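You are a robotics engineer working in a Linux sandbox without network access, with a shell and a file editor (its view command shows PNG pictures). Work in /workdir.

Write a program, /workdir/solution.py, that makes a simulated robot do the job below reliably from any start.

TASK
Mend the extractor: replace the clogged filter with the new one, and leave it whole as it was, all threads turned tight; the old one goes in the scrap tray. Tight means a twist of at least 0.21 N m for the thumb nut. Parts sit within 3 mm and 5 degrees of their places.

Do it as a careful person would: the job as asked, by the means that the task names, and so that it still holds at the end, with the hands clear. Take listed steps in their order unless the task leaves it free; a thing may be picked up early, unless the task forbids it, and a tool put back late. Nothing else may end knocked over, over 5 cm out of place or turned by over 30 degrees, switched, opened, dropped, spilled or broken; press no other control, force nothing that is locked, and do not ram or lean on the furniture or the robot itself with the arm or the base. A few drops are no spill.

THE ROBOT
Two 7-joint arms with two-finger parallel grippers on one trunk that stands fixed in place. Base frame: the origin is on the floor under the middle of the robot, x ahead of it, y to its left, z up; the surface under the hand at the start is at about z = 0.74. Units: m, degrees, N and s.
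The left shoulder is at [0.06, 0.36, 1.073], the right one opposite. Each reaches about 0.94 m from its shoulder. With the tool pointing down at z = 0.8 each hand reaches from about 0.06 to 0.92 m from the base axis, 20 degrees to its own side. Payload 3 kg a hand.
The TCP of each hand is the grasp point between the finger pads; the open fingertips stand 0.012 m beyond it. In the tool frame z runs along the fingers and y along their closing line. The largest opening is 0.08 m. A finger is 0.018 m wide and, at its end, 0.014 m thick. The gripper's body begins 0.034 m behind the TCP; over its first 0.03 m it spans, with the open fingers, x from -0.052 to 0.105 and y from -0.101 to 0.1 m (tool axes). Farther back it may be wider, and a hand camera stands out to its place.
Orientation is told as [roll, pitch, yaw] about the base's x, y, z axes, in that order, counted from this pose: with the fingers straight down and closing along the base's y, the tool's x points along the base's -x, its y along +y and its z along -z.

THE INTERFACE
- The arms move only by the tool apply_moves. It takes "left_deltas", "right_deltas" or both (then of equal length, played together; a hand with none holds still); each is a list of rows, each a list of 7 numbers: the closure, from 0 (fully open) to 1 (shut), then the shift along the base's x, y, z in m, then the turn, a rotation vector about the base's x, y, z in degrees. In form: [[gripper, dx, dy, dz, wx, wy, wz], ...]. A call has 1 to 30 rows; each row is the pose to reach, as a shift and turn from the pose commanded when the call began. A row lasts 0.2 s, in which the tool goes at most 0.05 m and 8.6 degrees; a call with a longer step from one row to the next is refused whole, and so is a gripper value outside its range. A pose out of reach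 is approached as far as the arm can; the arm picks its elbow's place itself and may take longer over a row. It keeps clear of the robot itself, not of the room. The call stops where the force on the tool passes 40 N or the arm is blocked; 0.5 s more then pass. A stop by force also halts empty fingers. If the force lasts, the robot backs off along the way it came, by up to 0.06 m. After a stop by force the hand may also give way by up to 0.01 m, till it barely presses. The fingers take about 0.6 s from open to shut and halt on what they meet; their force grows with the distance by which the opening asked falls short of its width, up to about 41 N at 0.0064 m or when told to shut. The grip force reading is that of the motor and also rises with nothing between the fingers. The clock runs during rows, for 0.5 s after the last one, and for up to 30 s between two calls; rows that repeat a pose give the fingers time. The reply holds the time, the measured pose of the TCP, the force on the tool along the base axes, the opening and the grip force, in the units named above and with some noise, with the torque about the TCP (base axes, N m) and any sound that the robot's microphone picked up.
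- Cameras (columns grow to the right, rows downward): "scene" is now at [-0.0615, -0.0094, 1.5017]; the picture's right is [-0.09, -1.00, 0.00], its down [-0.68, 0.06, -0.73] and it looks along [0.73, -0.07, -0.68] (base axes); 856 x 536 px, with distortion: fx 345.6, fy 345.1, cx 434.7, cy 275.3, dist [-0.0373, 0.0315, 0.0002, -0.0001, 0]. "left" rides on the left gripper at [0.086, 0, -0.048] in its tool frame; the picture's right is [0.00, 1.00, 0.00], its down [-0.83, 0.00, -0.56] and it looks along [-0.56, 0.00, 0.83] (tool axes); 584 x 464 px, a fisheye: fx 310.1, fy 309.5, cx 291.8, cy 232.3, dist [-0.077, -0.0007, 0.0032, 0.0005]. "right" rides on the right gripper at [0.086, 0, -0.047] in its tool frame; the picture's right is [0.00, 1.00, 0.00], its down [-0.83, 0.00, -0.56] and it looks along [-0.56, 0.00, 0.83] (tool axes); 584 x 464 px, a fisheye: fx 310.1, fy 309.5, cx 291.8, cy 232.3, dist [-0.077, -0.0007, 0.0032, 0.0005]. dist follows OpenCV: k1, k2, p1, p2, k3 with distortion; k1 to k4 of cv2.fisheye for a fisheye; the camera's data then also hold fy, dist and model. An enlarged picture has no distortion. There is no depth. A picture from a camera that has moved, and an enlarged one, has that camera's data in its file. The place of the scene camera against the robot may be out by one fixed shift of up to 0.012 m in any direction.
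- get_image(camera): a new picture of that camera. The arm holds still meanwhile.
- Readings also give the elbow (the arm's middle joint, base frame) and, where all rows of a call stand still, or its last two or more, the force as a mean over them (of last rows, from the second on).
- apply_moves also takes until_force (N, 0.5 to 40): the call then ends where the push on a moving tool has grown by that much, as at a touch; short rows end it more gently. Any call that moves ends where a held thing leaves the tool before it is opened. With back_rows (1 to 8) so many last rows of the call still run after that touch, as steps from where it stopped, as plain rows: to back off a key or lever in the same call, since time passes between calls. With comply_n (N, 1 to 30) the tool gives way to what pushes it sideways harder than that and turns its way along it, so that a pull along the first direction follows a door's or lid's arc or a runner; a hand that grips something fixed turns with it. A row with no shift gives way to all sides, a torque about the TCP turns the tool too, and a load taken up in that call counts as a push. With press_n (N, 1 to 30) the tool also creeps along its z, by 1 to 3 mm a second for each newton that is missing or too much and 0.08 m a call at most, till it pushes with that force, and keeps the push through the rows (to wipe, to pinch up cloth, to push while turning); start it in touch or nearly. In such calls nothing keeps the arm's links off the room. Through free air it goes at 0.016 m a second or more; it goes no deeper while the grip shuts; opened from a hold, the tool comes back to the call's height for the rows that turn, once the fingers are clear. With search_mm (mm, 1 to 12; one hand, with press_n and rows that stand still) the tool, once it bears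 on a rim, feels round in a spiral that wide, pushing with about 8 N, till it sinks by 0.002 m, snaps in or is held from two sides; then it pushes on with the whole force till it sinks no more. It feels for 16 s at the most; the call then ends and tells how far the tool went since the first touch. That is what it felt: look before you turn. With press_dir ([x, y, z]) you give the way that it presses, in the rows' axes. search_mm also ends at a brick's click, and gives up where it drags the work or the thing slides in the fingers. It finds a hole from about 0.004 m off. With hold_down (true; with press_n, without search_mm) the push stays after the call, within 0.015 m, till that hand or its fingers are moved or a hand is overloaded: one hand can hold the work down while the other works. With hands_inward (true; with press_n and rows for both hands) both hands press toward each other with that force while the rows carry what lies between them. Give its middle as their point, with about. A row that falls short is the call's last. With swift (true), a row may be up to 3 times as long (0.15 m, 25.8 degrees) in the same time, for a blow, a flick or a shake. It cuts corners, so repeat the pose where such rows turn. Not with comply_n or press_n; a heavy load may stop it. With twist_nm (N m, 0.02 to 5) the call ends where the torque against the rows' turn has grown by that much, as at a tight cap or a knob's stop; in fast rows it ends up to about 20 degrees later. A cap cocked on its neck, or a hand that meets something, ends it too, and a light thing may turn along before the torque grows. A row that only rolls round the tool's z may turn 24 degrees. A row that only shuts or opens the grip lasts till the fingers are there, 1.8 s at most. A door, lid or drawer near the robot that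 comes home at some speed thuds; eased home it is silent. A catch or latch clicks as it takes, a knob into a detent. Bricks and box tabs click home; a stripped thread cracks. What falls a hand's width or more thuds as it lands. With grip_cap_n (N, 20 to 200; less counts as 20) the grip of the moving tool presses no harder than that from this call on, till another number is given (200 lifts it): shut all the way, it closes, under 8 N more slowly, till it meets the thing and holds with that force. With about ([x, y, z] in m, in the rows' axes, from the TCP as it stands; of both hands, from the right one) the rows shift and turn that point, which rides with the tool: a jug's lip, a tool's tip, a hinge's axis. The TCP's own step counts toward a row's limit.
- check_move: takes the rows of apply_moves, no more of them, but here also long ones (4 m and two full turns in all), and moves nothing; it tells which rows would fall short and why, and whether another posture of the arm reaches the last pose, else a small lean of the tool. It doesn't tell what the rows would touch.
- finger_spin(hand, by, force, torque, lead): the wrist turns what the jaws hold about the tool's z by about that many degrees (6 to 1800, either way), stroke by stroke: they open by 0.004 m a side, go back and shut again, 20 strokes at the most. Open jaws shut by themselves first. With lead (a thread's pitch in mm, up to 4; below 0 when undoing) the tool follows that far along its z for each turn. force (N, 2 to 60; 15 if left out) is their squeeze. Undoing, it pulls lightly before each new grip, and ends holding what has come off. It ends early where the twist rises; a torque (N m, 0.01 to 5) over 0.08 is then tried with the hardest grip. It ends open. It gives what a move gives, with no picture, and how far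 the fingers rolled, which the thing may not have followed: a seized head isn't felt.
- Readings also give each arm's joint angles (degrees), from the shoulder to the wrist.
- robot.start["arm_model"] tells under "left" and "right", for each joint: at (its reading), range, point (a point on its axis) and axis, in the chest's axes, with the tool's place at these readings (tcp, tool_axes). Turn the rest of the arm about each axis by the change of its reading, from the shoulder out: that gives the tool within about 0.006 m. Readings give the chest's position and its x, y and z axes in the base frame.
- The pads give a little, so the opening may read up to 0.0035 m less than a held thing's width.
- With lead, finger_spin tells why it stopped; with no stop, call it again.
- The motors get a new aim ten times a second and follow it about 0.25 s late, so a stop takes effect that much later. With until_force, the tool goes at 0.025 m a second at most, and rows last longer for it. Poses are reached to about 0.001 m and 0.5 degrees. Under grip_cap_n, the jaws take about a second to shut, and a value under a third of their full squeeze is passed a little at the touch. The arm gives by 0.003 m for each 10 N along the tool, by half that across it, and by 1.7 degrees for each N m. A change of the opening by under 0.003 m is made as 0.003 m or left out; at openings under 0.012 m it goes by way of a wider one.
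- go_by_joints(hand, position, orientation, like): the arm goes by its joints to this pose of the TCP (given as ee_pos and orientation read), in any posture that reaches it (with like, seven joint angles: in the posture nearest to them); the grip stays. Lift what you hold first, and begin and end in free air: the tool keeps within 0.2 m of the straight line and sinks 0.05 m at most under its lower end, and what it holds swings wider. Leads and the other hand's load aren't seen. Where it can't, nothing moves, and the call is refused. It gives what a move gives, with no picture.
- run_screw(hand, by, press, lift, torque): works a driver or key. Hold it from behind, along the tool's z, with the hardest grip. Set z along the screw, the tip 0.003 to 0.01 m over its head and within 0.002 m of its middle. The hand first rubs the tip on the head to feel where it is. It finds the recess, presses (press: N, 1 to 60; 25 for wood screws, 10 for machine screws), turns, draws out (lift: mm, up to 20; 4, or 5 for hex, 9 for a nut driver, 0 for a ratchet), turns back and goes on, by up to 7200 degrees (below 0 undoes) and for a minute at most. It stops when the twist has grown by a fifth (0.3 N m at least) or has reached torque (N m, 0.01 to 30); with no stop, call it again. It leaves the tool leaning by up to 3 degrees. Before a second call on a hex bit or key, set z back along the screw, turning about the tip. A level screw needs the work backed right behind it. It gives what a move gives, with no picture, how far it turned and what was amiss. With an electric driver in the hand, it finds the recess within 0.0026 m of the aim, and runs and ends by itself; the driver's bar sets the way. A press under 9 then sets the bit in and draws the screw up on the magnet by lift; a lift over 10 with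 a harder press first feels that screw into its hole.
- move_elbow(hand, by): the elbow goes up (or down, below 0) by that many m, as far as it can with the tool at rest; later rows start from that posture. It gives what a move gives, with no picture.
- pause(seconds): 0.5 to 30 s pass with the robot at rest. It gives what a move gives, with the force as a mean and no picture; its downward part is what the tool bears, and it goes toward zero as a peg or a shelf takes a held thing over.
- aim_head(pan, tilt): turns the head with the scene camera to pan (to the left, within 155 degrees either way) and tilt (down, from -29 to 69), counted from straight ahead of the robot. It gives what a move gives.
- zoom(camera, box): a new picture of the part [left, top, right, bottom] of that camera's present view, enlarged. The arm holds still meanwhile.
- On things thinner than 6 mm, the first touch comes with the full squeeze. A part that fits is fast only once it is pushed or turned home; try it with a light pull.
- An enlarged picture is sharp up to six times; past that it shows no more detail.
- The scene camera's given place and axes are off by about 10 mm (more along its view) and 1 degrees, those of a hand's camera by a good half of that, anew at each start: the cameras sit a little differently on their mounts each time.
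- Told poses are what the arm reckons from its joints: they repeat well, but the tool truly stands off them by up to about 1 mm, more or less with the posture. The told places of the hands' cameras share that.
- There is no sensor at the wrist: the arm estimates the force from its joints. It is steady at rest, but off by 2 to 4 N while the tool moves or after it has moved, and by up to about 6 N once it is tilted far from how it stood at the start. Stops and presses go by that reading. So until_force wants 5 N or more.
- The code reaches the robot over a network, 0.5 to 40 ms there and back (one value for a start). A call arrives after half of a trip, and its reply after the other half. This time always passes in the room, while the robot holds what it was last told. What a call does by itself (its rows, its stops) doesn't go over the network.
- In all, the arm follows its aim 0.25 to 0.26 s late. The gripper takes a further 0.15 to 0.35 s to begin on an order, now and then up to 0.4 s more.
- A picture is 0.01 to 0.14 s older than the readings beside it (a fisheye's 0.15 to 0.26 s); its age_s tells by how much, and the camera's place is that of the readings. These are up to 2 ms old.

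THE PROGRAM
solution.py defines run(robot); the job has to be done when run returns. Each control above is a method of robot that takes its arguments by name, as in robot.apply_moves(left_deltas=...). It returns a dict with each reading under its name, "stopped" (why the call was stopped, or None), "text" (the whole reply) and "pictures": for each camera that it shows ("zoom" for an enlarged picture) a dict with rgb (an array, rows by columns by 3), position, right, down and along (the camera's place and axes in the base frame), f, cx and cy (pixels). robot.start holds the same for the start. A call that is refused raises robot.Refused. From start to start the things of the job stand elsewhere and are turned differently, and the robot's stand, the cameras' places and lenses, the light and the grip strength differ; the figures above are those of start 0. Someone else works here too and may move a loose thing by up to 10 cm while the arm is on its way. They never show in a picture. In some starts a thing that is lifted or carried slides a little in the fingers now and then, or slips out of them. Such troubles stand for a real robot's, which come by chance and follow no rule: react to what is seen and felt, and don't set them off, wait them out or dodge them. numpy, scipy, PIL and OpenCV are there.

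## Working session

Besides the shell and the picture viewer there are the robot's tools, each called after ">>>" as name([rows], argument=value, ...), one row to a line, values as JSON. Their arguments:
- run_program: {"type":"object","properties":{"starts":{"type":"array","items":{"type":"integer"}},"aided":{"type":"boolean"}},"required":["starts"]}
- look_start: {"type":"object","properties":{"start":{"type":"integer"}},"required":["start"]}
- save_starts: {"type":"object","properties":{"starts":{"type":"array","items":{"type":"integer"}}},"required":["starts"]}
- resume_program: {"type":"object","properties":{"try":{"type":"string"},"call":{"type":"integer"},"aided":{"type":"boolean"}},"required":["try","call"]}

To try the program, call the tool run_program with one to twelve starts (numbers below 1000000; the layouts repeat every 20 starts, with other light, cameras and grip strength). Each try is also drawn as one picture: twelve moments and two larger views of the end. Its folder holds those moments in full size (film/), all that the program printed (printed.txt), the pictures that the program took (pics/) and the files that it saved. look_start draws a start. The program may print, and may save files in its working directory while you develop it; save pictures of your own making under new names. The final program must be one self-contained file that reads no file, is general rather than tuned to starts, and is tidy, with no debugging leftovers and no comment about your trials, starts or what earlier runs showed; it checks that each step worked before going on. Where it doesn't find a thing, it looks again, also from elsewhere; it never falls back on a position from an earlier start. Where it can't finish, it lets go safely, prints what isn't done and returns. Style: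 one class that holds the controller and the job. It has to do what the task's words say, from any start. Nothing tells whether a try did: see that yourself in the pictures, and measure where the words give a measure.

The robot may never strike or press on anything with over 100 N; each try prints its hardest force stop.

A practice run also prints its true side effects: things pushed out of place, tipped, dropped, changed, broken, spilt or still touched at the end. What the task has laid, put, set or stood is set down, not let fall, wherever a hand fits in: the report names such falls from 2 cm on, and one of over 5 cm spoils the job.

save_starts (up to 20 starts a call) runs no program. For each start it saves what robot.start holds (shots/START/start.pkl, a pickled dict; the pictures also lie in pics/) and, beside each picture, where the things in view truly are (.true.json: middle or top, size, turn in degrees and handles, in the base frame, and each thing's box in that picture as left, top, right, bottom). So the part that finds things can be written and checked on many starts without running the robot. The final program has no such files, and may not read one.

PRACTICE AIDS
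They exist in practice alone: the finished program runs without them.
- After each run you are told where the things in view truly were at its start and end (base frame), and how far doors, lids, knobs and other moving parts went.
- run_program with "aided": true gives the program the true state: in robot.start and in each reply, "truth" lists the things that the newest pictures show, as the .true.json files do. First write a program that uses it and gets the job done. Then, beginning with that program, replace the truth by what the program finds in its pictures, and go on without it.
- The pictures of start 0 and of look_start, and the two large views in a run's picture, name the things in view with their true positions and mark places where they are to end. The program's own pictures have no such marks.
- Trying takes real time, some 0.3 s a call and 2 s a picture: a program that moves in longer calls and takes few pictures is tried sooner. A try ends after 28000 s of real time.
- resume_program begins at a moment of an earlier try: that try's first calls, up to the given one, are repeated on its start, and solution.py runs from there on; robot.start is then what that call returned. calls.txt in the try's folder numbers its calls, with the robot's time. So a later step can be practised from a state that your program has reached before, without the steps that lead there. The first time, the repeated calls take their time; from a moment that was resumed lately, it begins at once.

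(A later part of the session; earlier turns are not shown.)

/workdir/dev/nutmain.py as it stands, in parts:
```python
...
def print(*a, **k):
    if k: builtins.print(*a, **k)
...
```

```bash
cd /workdir && for s in 911 901; do echo "== $s"; python - <<EOF
import itertools
L=[l.split() for l in open('runs/031_start$s/calls.txt')]
ab={'apply_moves':'m','pause':'p','zoom':'Z','check_move':'c','go_by_joints':'J','aim_head':'h'}
z=0;out=[];line=''
for l in L:
    a=ab.get(l[3],'?')
    if a=='Z':
        z+=1
        line+=f' Z{l[0]}@{float(l[1]):.0f} '
    else: line+=a
import re
line=re.sub(r'(.)\1{2,}',lambda m:f'{m.group(1)}*{len(m.group(0))},' if m.group(1) in 'mpc' else m.group(0),line)
print(line)
EOF
ls runs/031_start$s/pics | head -4; done
```

```text
== 911
mJmJhp Z7@10 mp Z10@17 mp Z13@21 mp Z16@26 mp Z19@30 mp Z22@33 mJmpp Z28@45 mp Z31@49 mp Z34@53 mp Z37@57 mp Z40@61 mp Z43@66 mp Z46@71 mp Z49@73 mp Z52@78 mp Z55@82 mmpmpmppm*58,p Z123@216 mp Z126@220 mp Z129@222 mp Z132@227 c*7,mp Z142@230 mmpmpmpmpm Z153@241 mm Z156@246 mmpmpmppmppm*9,p Z178@266 mp Z181@271 mp Z184@274 mp Z187@278 mp Z190@281 mp Z193@286 mpp Z197@293 mmpmpmpmpm*58,p Z266@427 mp Z269@432 mp Z272@434 mp Z275@439 c*10,mp Z288@442 mmpmppmpm Z298@452 mm Z301@457 mmpmpmpmppm*10,p Z323@479 mp Z326@483 mp Z329@486 mp Z332@491 mp Z335@493 mp Z338@497 ccmpp Z344@504 mmpm Z349@509 mm Z352@515 mmpm*9,p Z366@529 mp Z369@533 mp Z372@537 mp Z375@541 mp Z378@544 mp Z381@549 c*10,mpp Z395@556 mmpm Z400@561 mm Z403@569 mcmm Z408@573 mmpmpmpmpm*10,Jmp Z431@598 mp Z434@603 mp Z437@606 mp Z440@610 mp Z443@614 mp Z446@619 c*14,mpp Z464@624 mmpmpmppmpm Z476@636 mmpp Z481@642  Z482@643 mmpmppmpmppm*12,p Z507@665 mp Z510@670 mJmp Z515@678 mp Z518@683 mpp Z522@687 mp Z525@692 c*12,mpp Z541@699 mmpm Z546@705 m*4,p Z552@712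 mp Z555@716 mp Z558@721 mp Z561@726 mpp Z565@730 mp Z568@735 c*14,mpp Z586@743 mmpmppmppmpm Z599@756 mmpp Z604@765  Z605@765 mmpmpmppmpm*15,p Z632@791 mp Z635@796 mp Z638@799 mp Z641@803 mp Z644@807 mp Z647@811 ccmpp Z653@819 mmpmpmpmpm Z664@829 mmp Z668@837  Z669@837 mmpmpmppmpm*22,p Z703@865 mp Z706@869 mpp Z710@874 mp Z713@878 mpp Z717@882 mp Z720@887 c*11,mpp Z735@893 mmpm Z740@898 mmpp Z745@906  Z746@906 mmpmpm*14,p Z767@924 mp Z770@928 mp Z773@932 mp Z776@936 mpp Z780@940 mp Z783@945 c*11,mpp Z798@951 mmpm Z803@956 mmpp Z808@964  Z809@964 mmpmpmpmpm*14,pp Z835@986 mp Z838@990 mp Z841@993 mp Z844@998 mp Z847@1000 mp Z850@1005 mpp Z854@1010 mmpmpmpmppm*62,pp Z929@1152 mp Z932@1157 mp Z935@1159 mp Z938@1164 mp Z941@1166 mp Z944@1171 mp Z947@1175 mmpm*64,p Z1016@1314 mp Z1019@1318 mJmpp Z1025@1328 mp Z1028@1333 mp Z1031@1335 mp Z1034@1340 mJ
000_left.json
000_left.png
000_right.json
000_right.png
== 901
mJmJhp Z7@9 mp Z10@17 mp Z13@20 mp Z16@25 mp Z19@29 mp Z22@33 mJmp Z27@43 mp Z30@47 mp Z33@51 mp Z36@55 mp Z39@59 mp Z42@65 mp Z45@69 mp Z48@72 mp Z51@76 mpp Z55@82 mmpm*58,p Z118@214 mp Z121@218 mp Z124@221 mp Z127@225 c*8,mp Z138@229 mmpmppmpmpm Z150@241 mm Z153@246 mcm*4,p Z161@255 mp Z164@260 mp Z167@264 mp Z170@268 c*8,mpp Z182@274 mmpmpmpmpm Z193@285 mm Z196@287 mmpmpmpmpm*10,p Z217@307 mp Z220@311 mp Z223@315 mp Z226@319 mp Z229@322 mp Z232@326 mp Z235@334 mmpmpmppmpm*58,p Z305@470 mp Z308@474 mp Z311@477 mp Z314@482 c*8,mp Z325@486 mmpmpmpmpm Z336@496 mm Z339@503 mmpmpmpmpm*9,Jmp Z361@527 mp Z364@531 mp Z367@535 mp Z370@540 mp Z373@542 mp Z376@546 c*3,mpp Z383@554 mmppmppmpmppm Z397@567 mm Z400@574 mmpmppmpmpm*10,p Z422@595 mp Z425@600 mpp Z429@604 mp Z432@608 mp Z435@611 mpp Z439@617 mp Z442@620 mp Z445@625 c*14,mpp Z463@632 mmpmppm Z471@641 mmpp Z476@651  Z477@651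 mmpmppm*12,p Z497@669 mp Z500@673 mp Z503@678 mp Z506@682 mp Z509@686 mp Z512@690 c*19,mpp Z535@697 mmpmpmpmpm Z546@708 mmp Z550@715  Z551@715 mmpmpmpmpm*16,p Z578@741 mp Z581@746 mp Z584@749 mp Z587@753 mp Z590@756 mp Z593@761 c*3,mpp Z600@767 mmpmpmpmppm Z612@778 mmp Z616@785  Z617@785 mmpmpmpm*12, Z637@801 mpmpmpmpm*16, Z662@820 mppmpmpmpm*5, Z677@831 mpmpmpm*5, Z689@840 mppmpmppmpm*6, Z706@854 mpmpmpmpm*6, Z721@865 mpmpmpmpm*22,p Z753@891 mp Z756@896 mp Z759@899 mp Z762@903 mp Z765@907 mp Z768@911 c*10,mpp Z782@919 m*3,p Z787@925 mp Z790@929 mp Z793@933 mp Z796@938 mp Z799@942 mp Z802@947 mpp Z806@951 mp Z809@956 c*8,mpp Z821@961 mmpmpmpmppm Z833@973 mmpp Z838@980  Z839@980 mmpmppmpmpm*13,p Z864@1002 mp Z867@1007 mpp Z871@1012 mp Z874@1016 mpp Z878@1021 mp Z881@1026 c*7,mpp Z892@1034 mmpm Z897@1039 mmpp Z902@1048  Z903@1048 mmpmppmpm*13,p Z926@1069 mp Z929@1073 mp Z932@1076 mp Z935@1080 mp Z938@1083 mp Z941@1087 mpp Z945@1094 mmpmpmppmpm*63,p Z1020@1237 mp Z1023@1241 mp Z1026@1244 mp Z1029@1248 mp Z1032@1253 mp Z1035@1257 mpp Z1039@1263 mmppmpmpmpm*64,p Z1115@1406 mp Z1118@1411 mJmp Z1123@1420 mp Z1126@1424 mp Z1129@1427 mp Z1132@1431 mJ
000_left.json
000_left.png
000_right.json
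000_right.png
```

```bash
cd /workdir && ls runs/031_start901/pics | grep png | tr '\n' ' ' | cut -c1-2500; echo; cat runs/031_start901/pics/$(ls runs/031_start901/pics | grep json | sed -n 20p); ls dev
```

```text
000_left.png 000_right.png 000_scene.png 008_zoom.png 012_zoom.png 015_zoom.png 019_zoom.png 022_zoom.png 026_zoom.png 032_zoom.png 036_zoom.png 040_zoom.png 043_zoom.png 047_zoom.png 051_zoom.png 055_zoom.png 058_zoom.png 062_zoom.png 067_zoom.png 1002_zoom.png 1080_zoom.png 1083_zoom.png 1086_zoom.png 1089_zoom.png 1092_zoom.png 1095_zoom.png 1099_zoom.png 1177_zoom.png 1180_zoom.png 1185_zoom.png 1188_zoom.png 1191_zoom.png 1194_zoom.png 145_zoom.png 148_zoom.png 152_zoom.png 155_zoom.png 166_zoom.png 179_zoom.png 183_zoom.png 191_zoom.png 195_zoom.png 198_zoom.png 201_zoom.png 214_zoom.png 225_zoom.png 228_zoom.png 251_zoom.png 254_zoom.png 257_zoom.png 260_zoom.png 263_zoom.png 267_zoom.png 270_zoom.png 346_zoom.png 350_zoom.png 353_zoom.png 356_zoom.png 367_zoom.png 378_zoom.png 382_zoom.png 404_zoom.png 408_zoom.png 411_zoom.png 414_zoom.png 417_zoom.png 420_zoom.png 427_zoom.png 442_zoom.png 445_zoom.png 468_zoom.png 471_zoom.png 475_zoom.png 478_zoom.png 481_zoom.png 485_zoom.png 489_zoom.png 492_zoom.png 510_zoom.png 518_zoom.png 523_zoom.png 524_zoom.png 545_zoom.png 548_zoom.png 551_zoom.png 554_zoom.png 557_zoom.png 561_zoom.png 584_zoom.png 595_zoom.png 599_zoom.png 600_zoom.png 628_zoom.png 631_zoom.png 634_zoom.png 637_zoom.png 640_zoom.png 643_zoom.png 651_zoom.png 663_zoom.png 667_zoom.png 668_zoom.png 688_zoom.png 714_zoom.png 729_zoom.png 741_zoom.png 759_zoom.png 774_zoom.png 806_zoom.png 810_zoom.png 813_zoom.png 816_zoom.png 819_zoom.png 822_zoom.png 836_zoom.png 841_zoom.png 844_zoom.png 847_zoom.png 850_zoom.png 854_zoom.png 857_zoom.png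 861_zoom.png 864_zoom.png 876_zoom.png 888_zoom.png 893_zoom.png 894_zoom.png 920_zoom.png 923_zoom.png 927_zoom.png 930_zoom.png 934_zoom.png 937_zoom.png 948_zoom.png 953_zoom.png 959_zoom.png 960_zoom.png 983_zoom.png 986_zoom.png 989_zoom.png 992_zoom.png 995_zoom.png 998_zoom.png 

{"position": [0.7774, 0.2327, 0.9666], "right": [0.9922, 0.1251, 0.0005], "down": [0.1034, -0.8224, 0.5594], "along": [0.0704, -0.5549, -0.8289], "f": 849.0, "cx": 262.5, "cy": 182.4, "age_s": 0.155}a4.py
a5.py
dims.py
dims2.py
dims3.py
e1.py
e10.py
e2.py
e3.py
e4.py
e5.py
e6.py
e7.py
e8.py
e9.py
ed.py
lib.py
mk.sh
mkset.py
mount3.pkl
mounts.pkl
nutmain.py
set.pkl
show.py
sum.sh
t1.py
t10.py
t11.py
t12.py
t13.py
t2.py
t3.py
t4.py
t5.py
t6.py
t7.py
t8.py
t9.py
tail.py
vis.py
xlib.py
```

```bash
cd /workdir && cat > dev/sheet.py <<'EOF'
import sys, glob, os, cv2, numpy as np
def zooms(run):
    calls=[int(l.split()[0]) for l in open(f'{run}/calls.txt') if l.split()[3]=='zoom']
    pics=sorted(glob.glob(f'{run}/pics/*_zoom.png'),key=lambda p:int(os.path.basename(p).split('_')[0]))
    assert len(calls)==len(pics),(len(calls),len(pics))
    return dict(zip(calls,pics))
if __name__=='__main__':
    tiles=[]
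    for spec in sys.argv[2:]:
        run,cs=spec.split(':'); z=zooms('runs/'+run)
        for c in cs.split(','):
            im=cv2.resize(cv2.imread(z[int(c)]),(400,400))
            cv2.putText(im,f'{run[-3:]} Z{c}',(5,20),0,0.6,(0,0,255),2); tiles.append(im)
    while len(tiles)%4: tiles.append(np.zeros_like(tiles[0]))
    cv2.imwrite(sys.argv[1],np.vstack([np.hstack(tiles[i:i+4]) for i in range(0,len(tiles),4)]))
EOF
python dev/sheet.py /tmp/s1.png 031_start901:150,153,161,164,612,617,637,662,677,721,753,782 031_start911:400,403,408,431
```

```text
(no output)
```

View /tmp/s1.png

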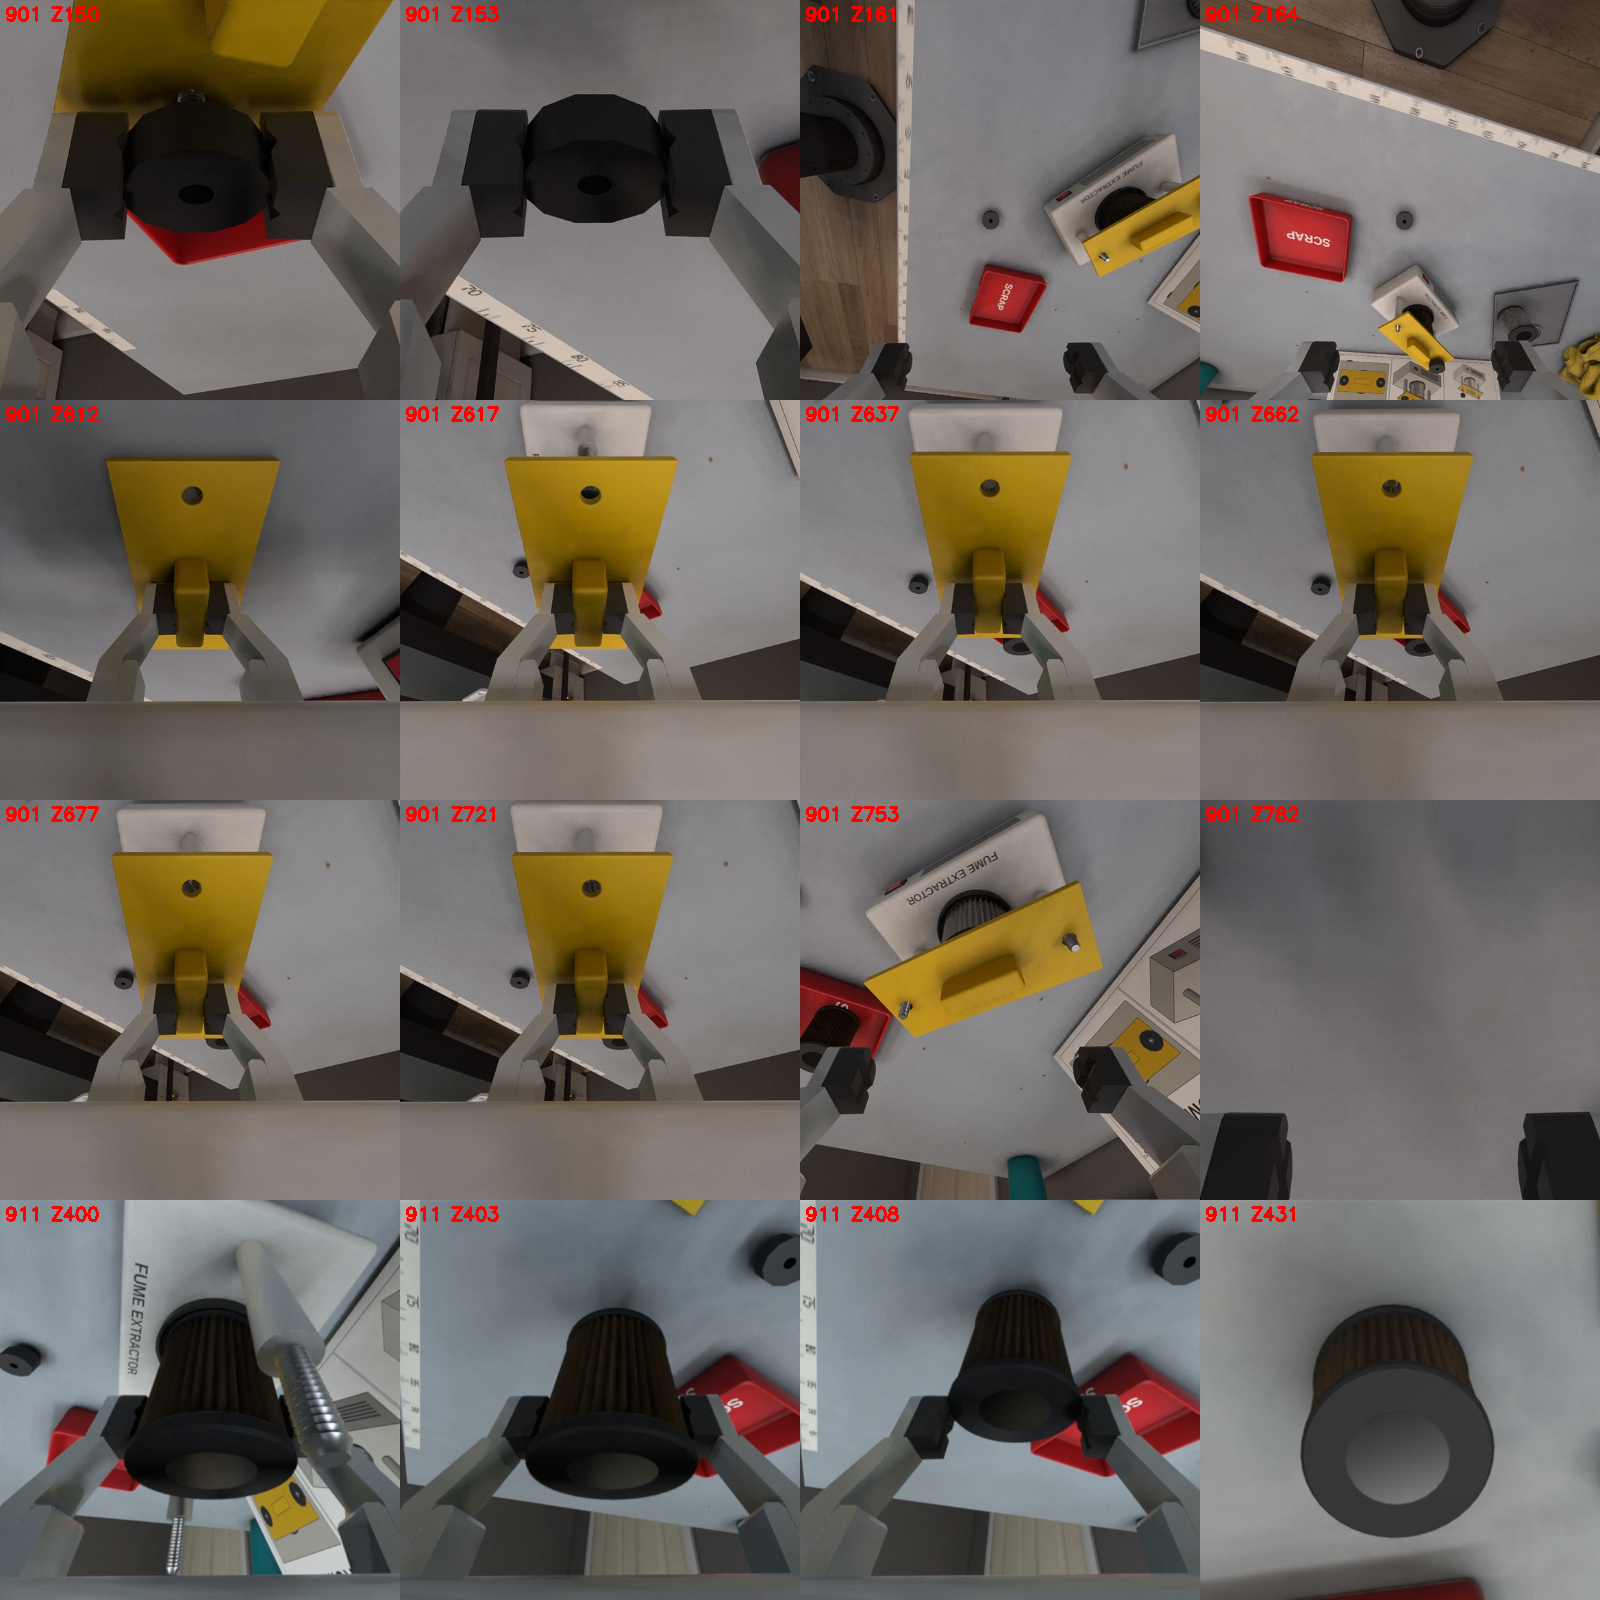

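>>> run_program(starts=[1002,1004,1007,1009,1012,1013,1014,1016,1017,1001,1011,1006])

```text
start 1002: the program ran to its end; ended at 1291 s after 948 calls; force stops 0; side effects: none; picture: runs/032_start1002/film.png
truly, at the start (base frame, m): fume extractor middle [0.748, 0.062, 0.802], turned -110.0 degrees; new filter middle [0.666, 0.276, 0.775], turned -97.0 degrees; filter cover middle [0.748, 0.062, 0.86], turned -110.0 degrees; thumb nut middle [0.767, 0.113, 0.861], turned -110.0 degrees; thumb nut middle [0.729, 0.01, 0.861], turned -110.0 degrees; clogged filter middle [0.748, 0.062, 0.818], turned -110.0 degrees; scrap tray inside top [0.611, -0.166, 0.744], turned -97.0 degrees; scrap tray middle [0.611, -0.166, 0.755], turned -97.0 degrees; spares tray middle [0.622, 0.282, 0.744], turned -97.0 degrees
truly, at the end (base frame, m): fume extractor middle [0.747, 0.06, 0.802], turned -107.0 degrees; new filter middle [0.748, 0.061, 0.818], turned -90.0 degrees; filter cover middle [0.747, 0.061, 0.86], turned -107.0 degrees; thumb nut middle [0.763, 0.113, 0.861], turned -54.0 degrees; thumb nut middle [0.731, 0.007, 0.861], turned 37.0 degrees; clogged filter middle [0.611, -0.166, 0.774], turned -113.0 degrees; scrap tray inside top [0.611, -0.166, 0.744], turned -97.0 degrees
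Trying again: the cover has moved.
The second nut is tight at 0.46 N m.
The first nut is tight at 0.39 N m.
The filter is replaced.

start 1004: the program ran to its end; ended at 1239 s after 915 calls; force stops 0; side effects: none; picture: runs/032_start1004/film.png
truly, at the start (base frame, m): fume extractor middle [0.607, -0.007, 0.802], turned -39.0 degrees; new filter middle [0.674, 0.2, 0.775], turned 41.0 degrees; filter cover middle [0.607, -0.007, 0.86], turned -39.0 degrees; thumb nut middle [0.564, 0.027, 0.861], turned -39.0 degrees; thumb nut middle [0.65, -0.042, 0.861], turned -39.0 degrees; clogged filter middle [0.607, -0.007, 0.818], turned -39.0 degrees; scrap tray inside top [0.738, -0.221, 0.744], turned -91.0 degrees; spares tray middle [0.689, 0.216, 0.744], turned -72.0 degrees; scrap tray middle [0.738, -0.221, 0.755], turned -91.0 degrees
truly, at the end (base frame, m): fume extractor middle [0.608, -0.009, 0.802], turned -39.0 degrees; new filter middle [0.608, -0.01, 0.818], turned 40.0 degrees; filter cover middle [0.607, -0.009, 0.86], turned -39.0 degrees; thumb nut middle [0.565, 0.026, 0.861], turned 17.0 degrees; thumb nut middle [0.651, -0.043, 0.861], turned 46.0 degrees; clogged filter middle [0.737, -0.22, 0.774], turned -46.0 degrees; scrap tray inside top [0.738, -0.221, 0.744], turned -91.0 degrees
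The second nut is tight at 0.38 N m.
The first nut is tight at 0.38 N m.
The filter is replaced.

start 1007: the program ran to its end; ended at 1251 s after 941 calls; force stops 0; side effects: none; picture: runs/032_start1007/film.png
truly, at the start (base frame, m): fume extractor middle [0.562, 0.086, 0.802], turned -111.0 degrees; new filter middle [0.554, 0.249, 0.775], turned -34.0 degrees; filter cover middle [0.562, 0.086, 0.86], turned -111.0 degrees; thumb nut middle [0.582, 0.138, 0.861], turned -111.0 degrees; thumb nut middle [0.543, 0.035, 0.861], turned -111.0 degrees; clogged filter middle [0.562, 0.086, 0.818], turned -111.0 degrees; scrap tray inside top [0.648, -0.195, 0.744], turned -96.0 degrees; scrap tray middle [0.648, -0.195, 0.755], turned -96.0 degrees; spares tray middle [0.59, 0.285, 0.744], turned -90.0 degrees; yellow t-shirt middle [0.749, 0.567, 0.772], its own corners (two of the hem, then the upper outer ends) [[0.745, 0.646, 0.741], [0.753, 0.574, 0.741], [0.651, 0.518, 0.741], [0.826, 0.622, 0.741]], the middle of its top edge [0.727, 0.483, 0.745], 20% lying open
truly, at the end (base frame, m): fume extractor middle [0.56, 0.085, 0.802], turned -113.0 degrees; new filter middle [0.561, 0.086, 0.818], turned -31.0 degrees; filter cover middle [0.561, 0.086, 0.86], turned -114.0 degrees; thumb nut middle [0.582, 0.135, 0.861], turned -66.0 degrees; thumb nut middle [0.539, 0.035, 0.861], turned -56.0 degrees; clogged filter middle [0.648, -0.195, 0.774], turned -111.0 degrees; scrap tray inside top [0.648, -0.195, 0.744], turned -96.0 degrees
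The second nut is tight at 0.43 N m.
The first nut is tight at 0.40 N m.
The filter is replaced.

start 1009: the program ran to its end; ended at 1327 s after 954 calls; force stops 0; side effects: none; picture: runs/032_start1009/film.png
truly, at the start (base frame, m): fume extractor middle [0.588, -0.118, 0.802], turned -93.0 degrees; new filter middle [0.659, 0.174, 0.775], turned -60.0 degrees; filter cover middle [0.588, -0.118, 0.86], turned -93.0 degrees; thumb nut middle [0.591, -0.063, 0.861], turned -93.0 degrees; thumb nut middle [0.586, -0.173, 0.861], turned -93.0 degrees; clogged filter middle [0.588, -0.118, 0.818], turned -93.0 degrees; scrap tray inside top [0.701, -0.315, 0.744], turned -69.0 degrees; spares tray middle [0.681, 0.13, 0.744], turned -66.0 degrees; scrap tray middle [0.701, -0.315, 0.755], turned -69.0 degrees; yellow t-shirt middle [0.799, 0.417, 0.772], its own corners (two of the hem, then the upper outer ends) [[0.794, 0.496, 0.741], [0.803, 0.424, 0.741], [0.701, 0.368, 0.741], [0.876, 0.472, 0.741]], the middle of its top edge [0.777, 0.333, 0.745], 20% lying open
truly, at the end (base frame, m): fume extractor middle [0.586, -0.114, 0.802], turned -91.0 degrees; new filter middle [0.586, -0.113, 0.818], turned -65.0 degrees; filter cover middle [0.586, -0.114, 0.86], turned -91.0 degrees; thumb nut middle [0.587, -0.059, 0.861], turned -40.0 degrees; thumb nut middle [0.585, -0.169, 0.861], turned -36.0 degrees; clogged filter middle [0.701, -0.315, 0.774], turned -99.0 degrees; scrap tray inside top [0.701, -0.314, 0.744], turned -69.0 degrees
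The second nut is tight at 0.46 N m.
The first nut is tight at 0.46 N m.
The filter is replaced.

start 1012: the program ran to its end; ended at 1202 s after 908 calls; force stops 0; side effects: none; picture: runs/032_start1012/film.png
truly, at the start (base frame, m): fume extractor middle [0.496, 0.027, 0.802], turned -36.0 degrees; new filter middle [0.601, 0.27, 0.775], turned 96.0 degrees; filter cover middle [0.496, 0.027, 0.86], turned -36.0 degrees; thumb nut middle [0.451, 0.059, 0.861], turned -36.0 degrees; thumb nut middle [0.541, -0.005, 0.861], turned -36.0 degrees; clogged filter middle [0.496, 0.027, 0.818], turned -36.0 degrees; scrap tray inside top [0.626, -0.236, 0.744], turned -111.0 degrees; scrap tray middle [0.626, -0.236, 0.755], turned -111.0 degrees; spares tray middle [0.646, 0.259, 0.744], turned -77.0 degrees
truly, at the end (base frame, m): fume extractor middle [0.499, 0.025, 0.802], turned -33.0 degrees; new filter middle [0.499, 0.024, 0.818], turned 90.0 degrees; filter cover middle [0.498, 0.024, 0.86], turned -34.0 degrees; thumb nut middle [0.453, 0.055, 0.861], turned 30.0 degrees; thumb nut middle [0.545, -0.005, 0.861], turned 23.0 degrees; clogged filter middle [0.627, -0.236, 0.774], turned -36.0 degrees; scrap tray inside top [0.626, -0.236, 0.744], turned -111.0 degrees
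The second nut is tight at 0.38 N m.
The first nut is tight at 0.43 N m.
The filter is replaced.

start 1013: the program ran to its end; ended at 1225 s after 945 calls; force stops 0; side effects: none; picture: runs/032_start1013/film.png
truly, at the start (base frame, m): fume extractor middle [0.451, 0.011, 0.802], turned -28.0 degrees; new filter middle [0.515, 0.312, 0.775], turned -91.0 degrees; filter cover middle [0.451, 0.011, 0.86], turned -28.0 degrees; thumb nut middle [0.403, 0.037, 0.861], turned -28.0 degrees; thumb nut middle [0.5, -0.014, 0.861], turned -28.0 degrees; clogged filter middle [0.451, 0.011, 0.818], turned -28.0 degrees; scrap tray inside top [0.596, -0.181, 0.744], turned -117.0 degrees; spares tray middle [0.55, 0.27, 0.744], turned -119.0 degrees; scrap tray middle [0.596, -0.181, 0.755], turned -117.0 degrees; fume extractor leaflet middle [0.854, 0.112, 0.873], turned -85.0 degrees
truly, at the end (base frame, m): fume extractor middle [0.451, 0.012, 0.802], turned -28.0 degrees; new filter middle [0.451, 0.011, 0.818], turned -89.0 degrees; filter cover middle [0.451, 0.011, 0.86], turned -28.0 degrees; thumb nut middle [0.402, 0.038, 0.861], turned 26.0 degrees; thumb nut middle [0.5, -0.013, 0.861], turned 28.0 degrees; clogged filter middle [0.597, -0.181, 0.774], turned -28.0 degrees; scrap tray inside top [0.597, -0.181, 0.744], turned -117.0 degrees
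Trying again: the new filter has moved.
The second nut is tight at 0.46 N m.
The first nut is tight at 0.45 N m.
The filter is replaced.

start 1014: the program ran to its end; ended at 1249 s after 933 calls; force stops 0; side effects: none; picture: runs/032_start1014/film.png
truly, at the start (base frame, m): fume extractor middle [0.699, 0.099, 0.802], turned -77.0 degrees; new filter middle [0.63, 0.307, 0.775], turned 159.0 degrees; filter cover middle [0.699, 0.099, 0.86], turned -77.0 degrees; thumb nut middle [0.686, 0.153, 0.861], turned -77.0 degrees; thumb nut middle [0.711, 0.045, 0.861], turned -77.0 degrees; clogged filter middle [0.699, 0.099, 0.818], turned -77.0 degrees; scrap tray inside top [0.652, -0.179, 0.744], turned -87.0 degrees; spares tray middle [0.648, 0.309, 0.744], turned -92.0 degrees; scrap tray middle [0.652, -0.179, 0.755], turned -87.0 degrees; yellow t-shirt middle [0.749, 0.567, 0.772], its own corners (two of the hem, then the upper outer ends) [[0.744, 0.646, 0.741], [0.753, 0.574, 0.741], [0.651, 0.518, 0.741], [0.826, 0.622, 0.741]], the middle of its top edge [0.727, 0.483, 0.745], 20% lying open; fume extractor leaflet middle [0.905, 0.063, 0.873], turned -90.0 degrees
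truly, at the end (base frame, m): fume extractor middle [0.695, 0.093, 0.802], turned -68.0 degrees; new filter middle [0.695, 0.092, 0.818], turned 161.0 degrees; filter cover middle [0.695, 0.093, 0.86], turned -68.0 degrees; thumb nut middle [0.674, 0.144, 0.861], turned -11.0 degrees; thumb nut middle [0.716, 0.042, 0.861], turned -11.0 degrees; clogged filter middle [0.653, -0.179, 0.774], turned -68.0 degrees; scrap tray inside top [0.652, -0.179, 0.744], turned -87.0 degrees
The second nut is tight at 0.41 N m.
The first nut is tight at 0.45 N m.
The filter is replaced.

start 1016: the program ran to its end; ended at 1234 s after 911 calls; force stops 0; side effects: none; picture: runs/032_start1016/film.png
truly, at the start (base frame, m): fume extractor middle [0.675, 0.029, 0.802], turned -57.0 degrees; new filter middle [0.615, 0.343, 0.775], turned -91.0 degrees; filter cover middle [0.675, 0.029, 0.86], turned -57.0 degrees; thumb nut middle [0.645, 0.075, 0.861], turned -57.0 degrees; thumb nut middle [0.705, -0.017, 0.861], turned -57.0 degrees; clogged filter middle [0.675, 0.029, 0.818], turned -57.0 degrees; scrap tray inside top [0.635, -0.19, 0.744], turned -86.0 degrees; scrap tray middle [0.635, -0.19, 0.755], turned -86.0 degrees; spares tray middle [0.652, 0.309, 0.744], turned -102.0 degrees
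truly, at the end (base frame, m): fume extractor middle [0.672, 0.028, 0.802], turned -55.0 degrees; new filter middle [0.672, 0.028, 0.818], turned -82.0 degrees; filter cover middle [0.672, 0.027, 0.86], turned -55.0 degrees; thumb nut middle [0.641, 0.073, 0.861], turned 0.0 degrees; thumb nut middle [0.703, -0.017, 0.861], turned 1.0 degrees; clogged filter middle [0.634, -0.19, 0.774], turned -58.0 degrees; scrap tray inside top [0.635, -0.19, 0.744], turned -86.0 degrees
The second nut is tight at 0.42 N m.
The first nut is tight at 0.41 N m.
The filter is replaced.

start 1017: the program ran to its end; ended at 1425 s after 1123 calls; force stops 0; side effects: none; picture: runs/032_start1017/film.png
truly, at the start (base frame, m): fume extractor middle [0.51, 0.078, 0.802], turned -36.0 degrees; new filter middle [0.602, 0.291, 0.775], turned -65.0 degrees; filter cover middle [0.51, 0.078, 0.86], turned -36.0 degrees; thumb nut middle [0.465, 0.11, 0.861], turned -36.0 degrees; thumb nut middle [0.554, 0.045, 0.861], turned -36.0 degrees; clogged filter middle [0.51, 0.078, 0.818], turned -36.0 degrees; scrap tray inside top [0.576, -0.17, 0.744], turned -78.0 degrees; scrap tray middle [0.576, -0.17, 0.755], turned -78.0 degrees; spares tray middle [0.603, 0.34, 0.744], turned -88.0 degrees; fume extractor leaflet middle [0.887, 0.057, 0.873], turned -102.0 degrees; yellow t-shirt middle [0.699, 0.567, 0.772], its own corners (two of the hem, then the upper outer ends) [[0.694, 0.646, 0.741], [0.703, 0.574, 0.741], [0.601, 0.518, 0.741], [0.776, 0.622, 0.741]], the middle of its top edge [0.677, 0.483, 0.745], 20% lying open
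truly, at the end (base frame, m): fume extractor middle [0.511, 0.077, 0.802], turned -38.0 degrees; new filter middle [0.511, 0.076, 0.818], turned -57.0 degrees; filter cover middle [0.511, 0.078, 0.86], turned -39.0 degrees; thumb nut middle [0.468, 0.111, 0.861], turned 15.0 degrees; thumb nut middle [0.554, 0.043, 0.861], turned 17.0 degrees; clogged filter middle [0.577, -0.171, 0.774], turned -35.0 degrees; scrap tray inside top [0.576, -0.17, 0.744], turned -78.0 degrees
Trying again: the old filter slipped out of the fingers.
Trying again: the new filter slipped out of the fingers.
Trying again: the new filter slipped out of the fingers.
Trying again: the new filter has moved.
The second nut is tight at 0.42 N m.
The first nut is tight at 0.41 N m.
The filter is replaced.

start 1001: the program ran to its end; ended at 1380 s after 1052 calls; force stops 0; side effects: none; picture: runs/032_start1001/film.png
truly, at the start (base frame, m): fume extractor middle [0.754, 0.1, 0.802], turned -130.0 degrees; new filter middle [0.739, 0.312, 0.775], turned 130.0 degrees; filter cover middle [0.754, 0.1, 0.86], turned -130.0 degrees; thumb nut middle [0.79, 0.143, 0.861], turned -130.0 degrees; thumb nut middle [0.719, 0.058, 0.861], turned -130.0 degrees; clogged filter middle [0.754, 0.1, 0.818], turned -130.0 degrees; scrap tray inside top [0.659, -0.114, 0.744], turned -91.0 degrees; scrap tray middle [0.659, -0.114, 0.755], turned -91.0 degrees; spares tray middle [0.746, 0.363, 0.744], turned -64.0 degrees
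truly, at the end (base frame, m): fume extractor middle [0.757, 0.098, 0.802], turned -125.0 degrees; new filter middle [0.758, 0.098, 0.818], turned 129.0 degrees; filter cover middle [0.757, 0.098, 0.86], turned -126.0 degrees; thumb nut middle [0.789, 0.143, 0.861], turned -72.0 degrees; thumb nut middle [0.725, 0.053, 0.861], turned -73.0 degrees; clogged filter middle [0.659, -0.114, 0.774], turned -134.0 degrees; scrap tray inside top [0.659, -0.114, 0.744], turned -91.0 degrees
Trying again: the second nut slipped out of the fingers.
Trying again: the cover slipped out of the fingers.
The second nut is tight at 0.40 N m.
The first nut is tight at 0.41 N m.
The filter is replaced.

start 1011: the program ran to its end; ended at 1298 s after 963 calls; force stops 0; side effects: none; picture: runs/032_start1011/film.png
truly, at the start (base frame, m): fume extractor middle [0.785, 0.125, 0.802], turned -88.0 degrees; new filter middle [0.644, 0.334, 0.775], turned 13.0 degrees; filter cover middle [0.785, 0.125, 0.86], turned -88.0 degrees; thumb nut middle [0.783, 0.18, 0.861], turned -88.0 degrees; thumb nut middle [0.786, 0.07, 0.861], turned -88.0 degrees; clogged filter middle [0.785, 0.125, 0.818], turned -88.0 degrees; scrap tray inside top [0.731, -0.131, 0.744], turned -97.0 degrees; spares tray middle [0.652, 0.356, 0.744], turned -84.0 degrees; scrap tray middle [0.731, -0.131, 0.755], turned -97.0 degrees
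truly, at the end (base frame, m): fume extractor middle [0.784, 0.124, 0.802], turned -86.0 degrees; new filter middle [0.785, 0.124, 0.818], turned 17.0 degrees; filter cover middle [0.785, 0.125, 0.86], turned -87.0 degrees; thumb nut middle [0.781, 0.179, 0.861], turned -34.0 degrees; thumb nut middle [0.787, 0.069, 0.861], turned -36.0 degrees; clogged filter middle [0.73, -0.131, 0.774], turned -99.0 degrees; scrap tray inside top [0.731, -0.131, 0.744], turned -97.0 degrees
The second nut is tight at 0.38 N m.
The first nut is tight at 0.45 N m.
The filter is replaced.

start 1006: the program ran to its end; ended at 1233 s after 921 calls; force stops 0; side effects: none; picture: runs/032_start1006/film.png
truly, at the start (base frame, m): fume extractor middle [0.672, -0.105, 0.802], turned -157.0 degrees; new filter middle [0.739, 0.101, 0.775], turned -139.0 degrees; filter cover middle [0.672, -0.105, 0.86], turned -157.0 degrees; thumb nut middle [0.723, -0.084, 0.861], turned -157.0 degrees; thumb nut middle [0.622, -0.127, 0.861], turned -157.0 degrees; clogged filter middle [0.672, -0.105, 0.818], turned -157.0 degrees; scrap tray inside top [0.777, -0.351, 0.744], turned -117.0 degrees; spares tray middle [0.771, 0.128, 0.744], turned -82.0 degrees; scrap tray middle [0.777, -0.351, 0.755], turned -117.0 degrees; yellow t-shirt middle [0.899, 0.417, 0.772], its own corners (two of the hem, then the upper outer ends) [[0.895, 0.496, 0.741], [0.903, 0.424, 0.741], [0.801, 0.368, 0.741], [0.976, 0.472, 0.741]], the middle of its top edge [0.877, 0.333, 0.745], 20% lying open
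truly, at the end (base frame, m): fume extractor middle [0.672, -0.105, 0.802], turned -160.0 degrees; new filter middle [0.672, -0.105, 0.818], turned -143.0 degrees; filter cover middle [0.671, -0.104, 0.86], turned -160.0 degrees; thumb nut middle [0.723, -0.086, 0.861], turned -108.0 degrees; thumb nut middle [0.62, -0.124, 0.861], turned -106.0 degrees; clogged filter middle [0.778, -0.35, 0.774], turned -164.0 degrees; scrap tray inside top [0.777, -0.351, 0.744], turned -117.0 degrees
The second nut is tight at 0.44 N m.
The first nut is tight at 0.48 N m.
The filter is replaced.
```

```bash
cd /workdir && cat > dev/seq.py <<'EOF'
import sys,re
L=[l.split() for l in open(f'runs/{sys.argv[1]}/calls.txt')]
lo,hi=(int(a) for a in sys.argv[2:4])
ab={'apply_moves':'m','pause':'p','zoom':'Z','check_move':'c','go_by_joints':'J','aim_head':'h'}
line=''
for l in L[lo:hi]:
    a=ab.get(l[3],'?')
    line+=f' Z{l[0]}@{float(l[1]):.0f} ' if a=='Z' else a
print(re.sub(r'([mpc])\1{2,}',lambda m:f'{m.group(1)}*{len(m.group(0))},',line))
EOF
python dev/seq.py 032_start1017 340 720; echo; python dev/seq.py 032_start1001 240 520
```

```text
 Z341@508 mmpmpmpmpm*10,p Z362@529 mp Z365@533 mJmpp Z371@543 mp Z374@547 mp Z377@550 mp Z380@555 mp Z383@559 mp Z386@563 c*14,mpp Z404@569 mmpm Z409@576 m*4,p Z415@583 mp Z418@587 mp Z421@592 mp Z424@596 mp Z427@600 mp Z430@605 c*14,mp Z447@612 mmpmpmpmppm Z459@624 mmp Z463@632  Z464@632 mmpmpmpm*11,p Z484@651 mp Z487@656 mJmp Z492@664 mp Z495@668 mp Z498@672 mp Z501@676 c*20,mpp Z525@684 mmpmpmpmpm Z536@694 m*5,p Z543@704 mp Z546@709 mp Z549@714 mp Z552@718 mpp Z556@722 mp Z559@727 c*13,mpp Z576@733 mmpmpmpmpm Z587@744 m*5,p Z594@752 mp Z597@756 mp Z600@761 mp Z603@766 mp Z606@769 mp Z609@773 c*16,mp Z628@782 m*3,p Z633@787 mp Z636@792 mp Z639@797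 mp Z642@802 mp Z645@807 mp Z648@811 mpp Z652@815 mp Z655@820 c*14,mpp Z673@826 mmpmpmpmpm Z684@837 mmp Z688@843  Z689@843 mmpmpmpmppm*14,p Z715@867 mp Z718@872 mp

m*19,p Z261@431 mp Z264@436 mp Z267@438 mp Z270@443 c*8,mpp Z282@448 mmpm Z287@453 m*5,p Z294@464 mp Z297@468 mp Z300@473 mp Z303@477 c*8,mpp Z315@484 mmpmpmpmpm Z326@494 mm Z329@497 mmpmpmppmppm*10,p Z352@519 mp Z355@524 mp Z358@527 mp Z361@531 mp Z364@534 mp Z367@538 c*3,mpp Z374@544 mmpmpmppmpm Z386@555 mm Z389@561 mmpmppmppm*11,p Z411@583 mp Z414@587 mp Z417@590 mp Z420@595 mp Z423@598 mp Z426@602 mpp Z430@607 mp Z433@612 c*6,mpp Z443@617 mmpmpmppmppm Z456@630 mmpp Z461@641  Z462@641 mmpmppmppmppm*12,pp Z489@666 mp Z492@670 mpp Z496@676 mp Z499@680 mp Z502@684 mp Z505@688 c*15,
```

View /workdir/runs/032_start1017/film.png

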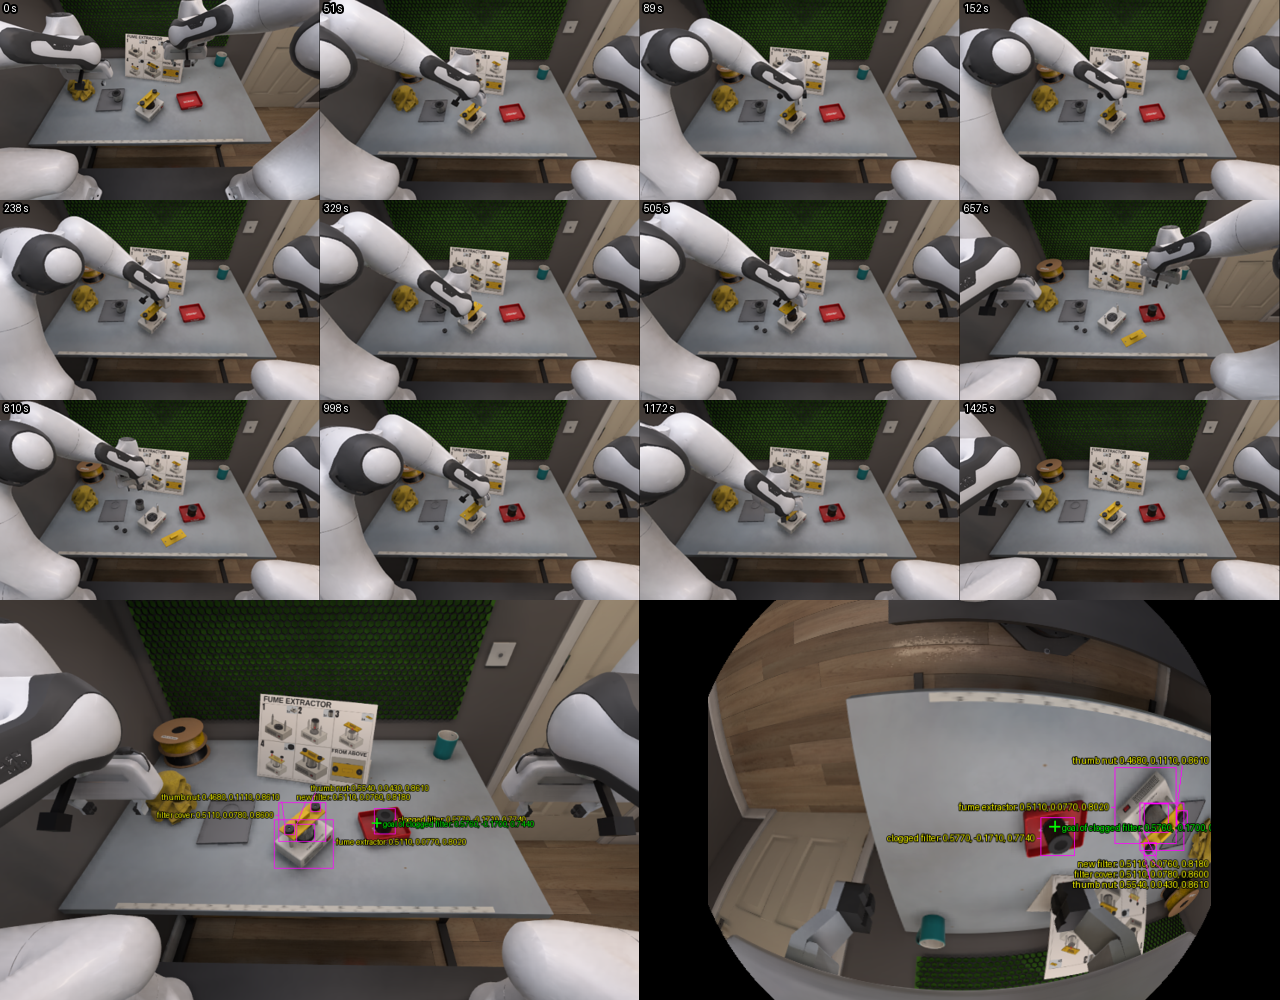

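```bash
cd /workdir && python dev/sheet.py /tmp/s2.png 032_start1017:409,415,536,543,587,594,628,684 032_start1001:287,294 && cmp solution.py runs/032_start1006/solution.py && cmp solution.py runs/031_start900/solution.py && echo same; grep -n -E "open\(|truth|pickle|imwrite|trace" solution.py; cat runs/03[12]_*/printed.txt | grep -v -E "tight at|replaced" | sort | uniq -c; cat runs/03[12]_*/printed.txt | grep -o "0\.[0-9][0-9] N m" | sort | sed -n '1p;$p'; grep -l slipped runs/03[12]_*/printed.txt | wc -l; grep -l "has moved" runs/03[12]_*/printed.txt | wc -l; grep -l "The filter is replaced" runs/03[12]_*/printed.txt | wc -l
```

```text
same
      1 Trying again: stopped in row 4 (left hand): the force on the tool changed by as much as was asked.
      1 Trying again: stopped in row 5 (left hand): the force on the tool changed by as much as was asked.
      1 Trying again: the cover has moved.
      1 Trying again: the cover slipped out of the fingers.
      1 Trying again: the first nut has moved.
      2 Trying again: the new filter has moved.
      3 Trying again: the new filter slipped out of the fingers.
      2 Trying again: the old filter slipped out of the fingers.
      1 Trying again: the second nut has moved.
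      1 Trying again: the second nut slipped out of the fingers.
0.38 N m
0.48 N m
4
5
24
```

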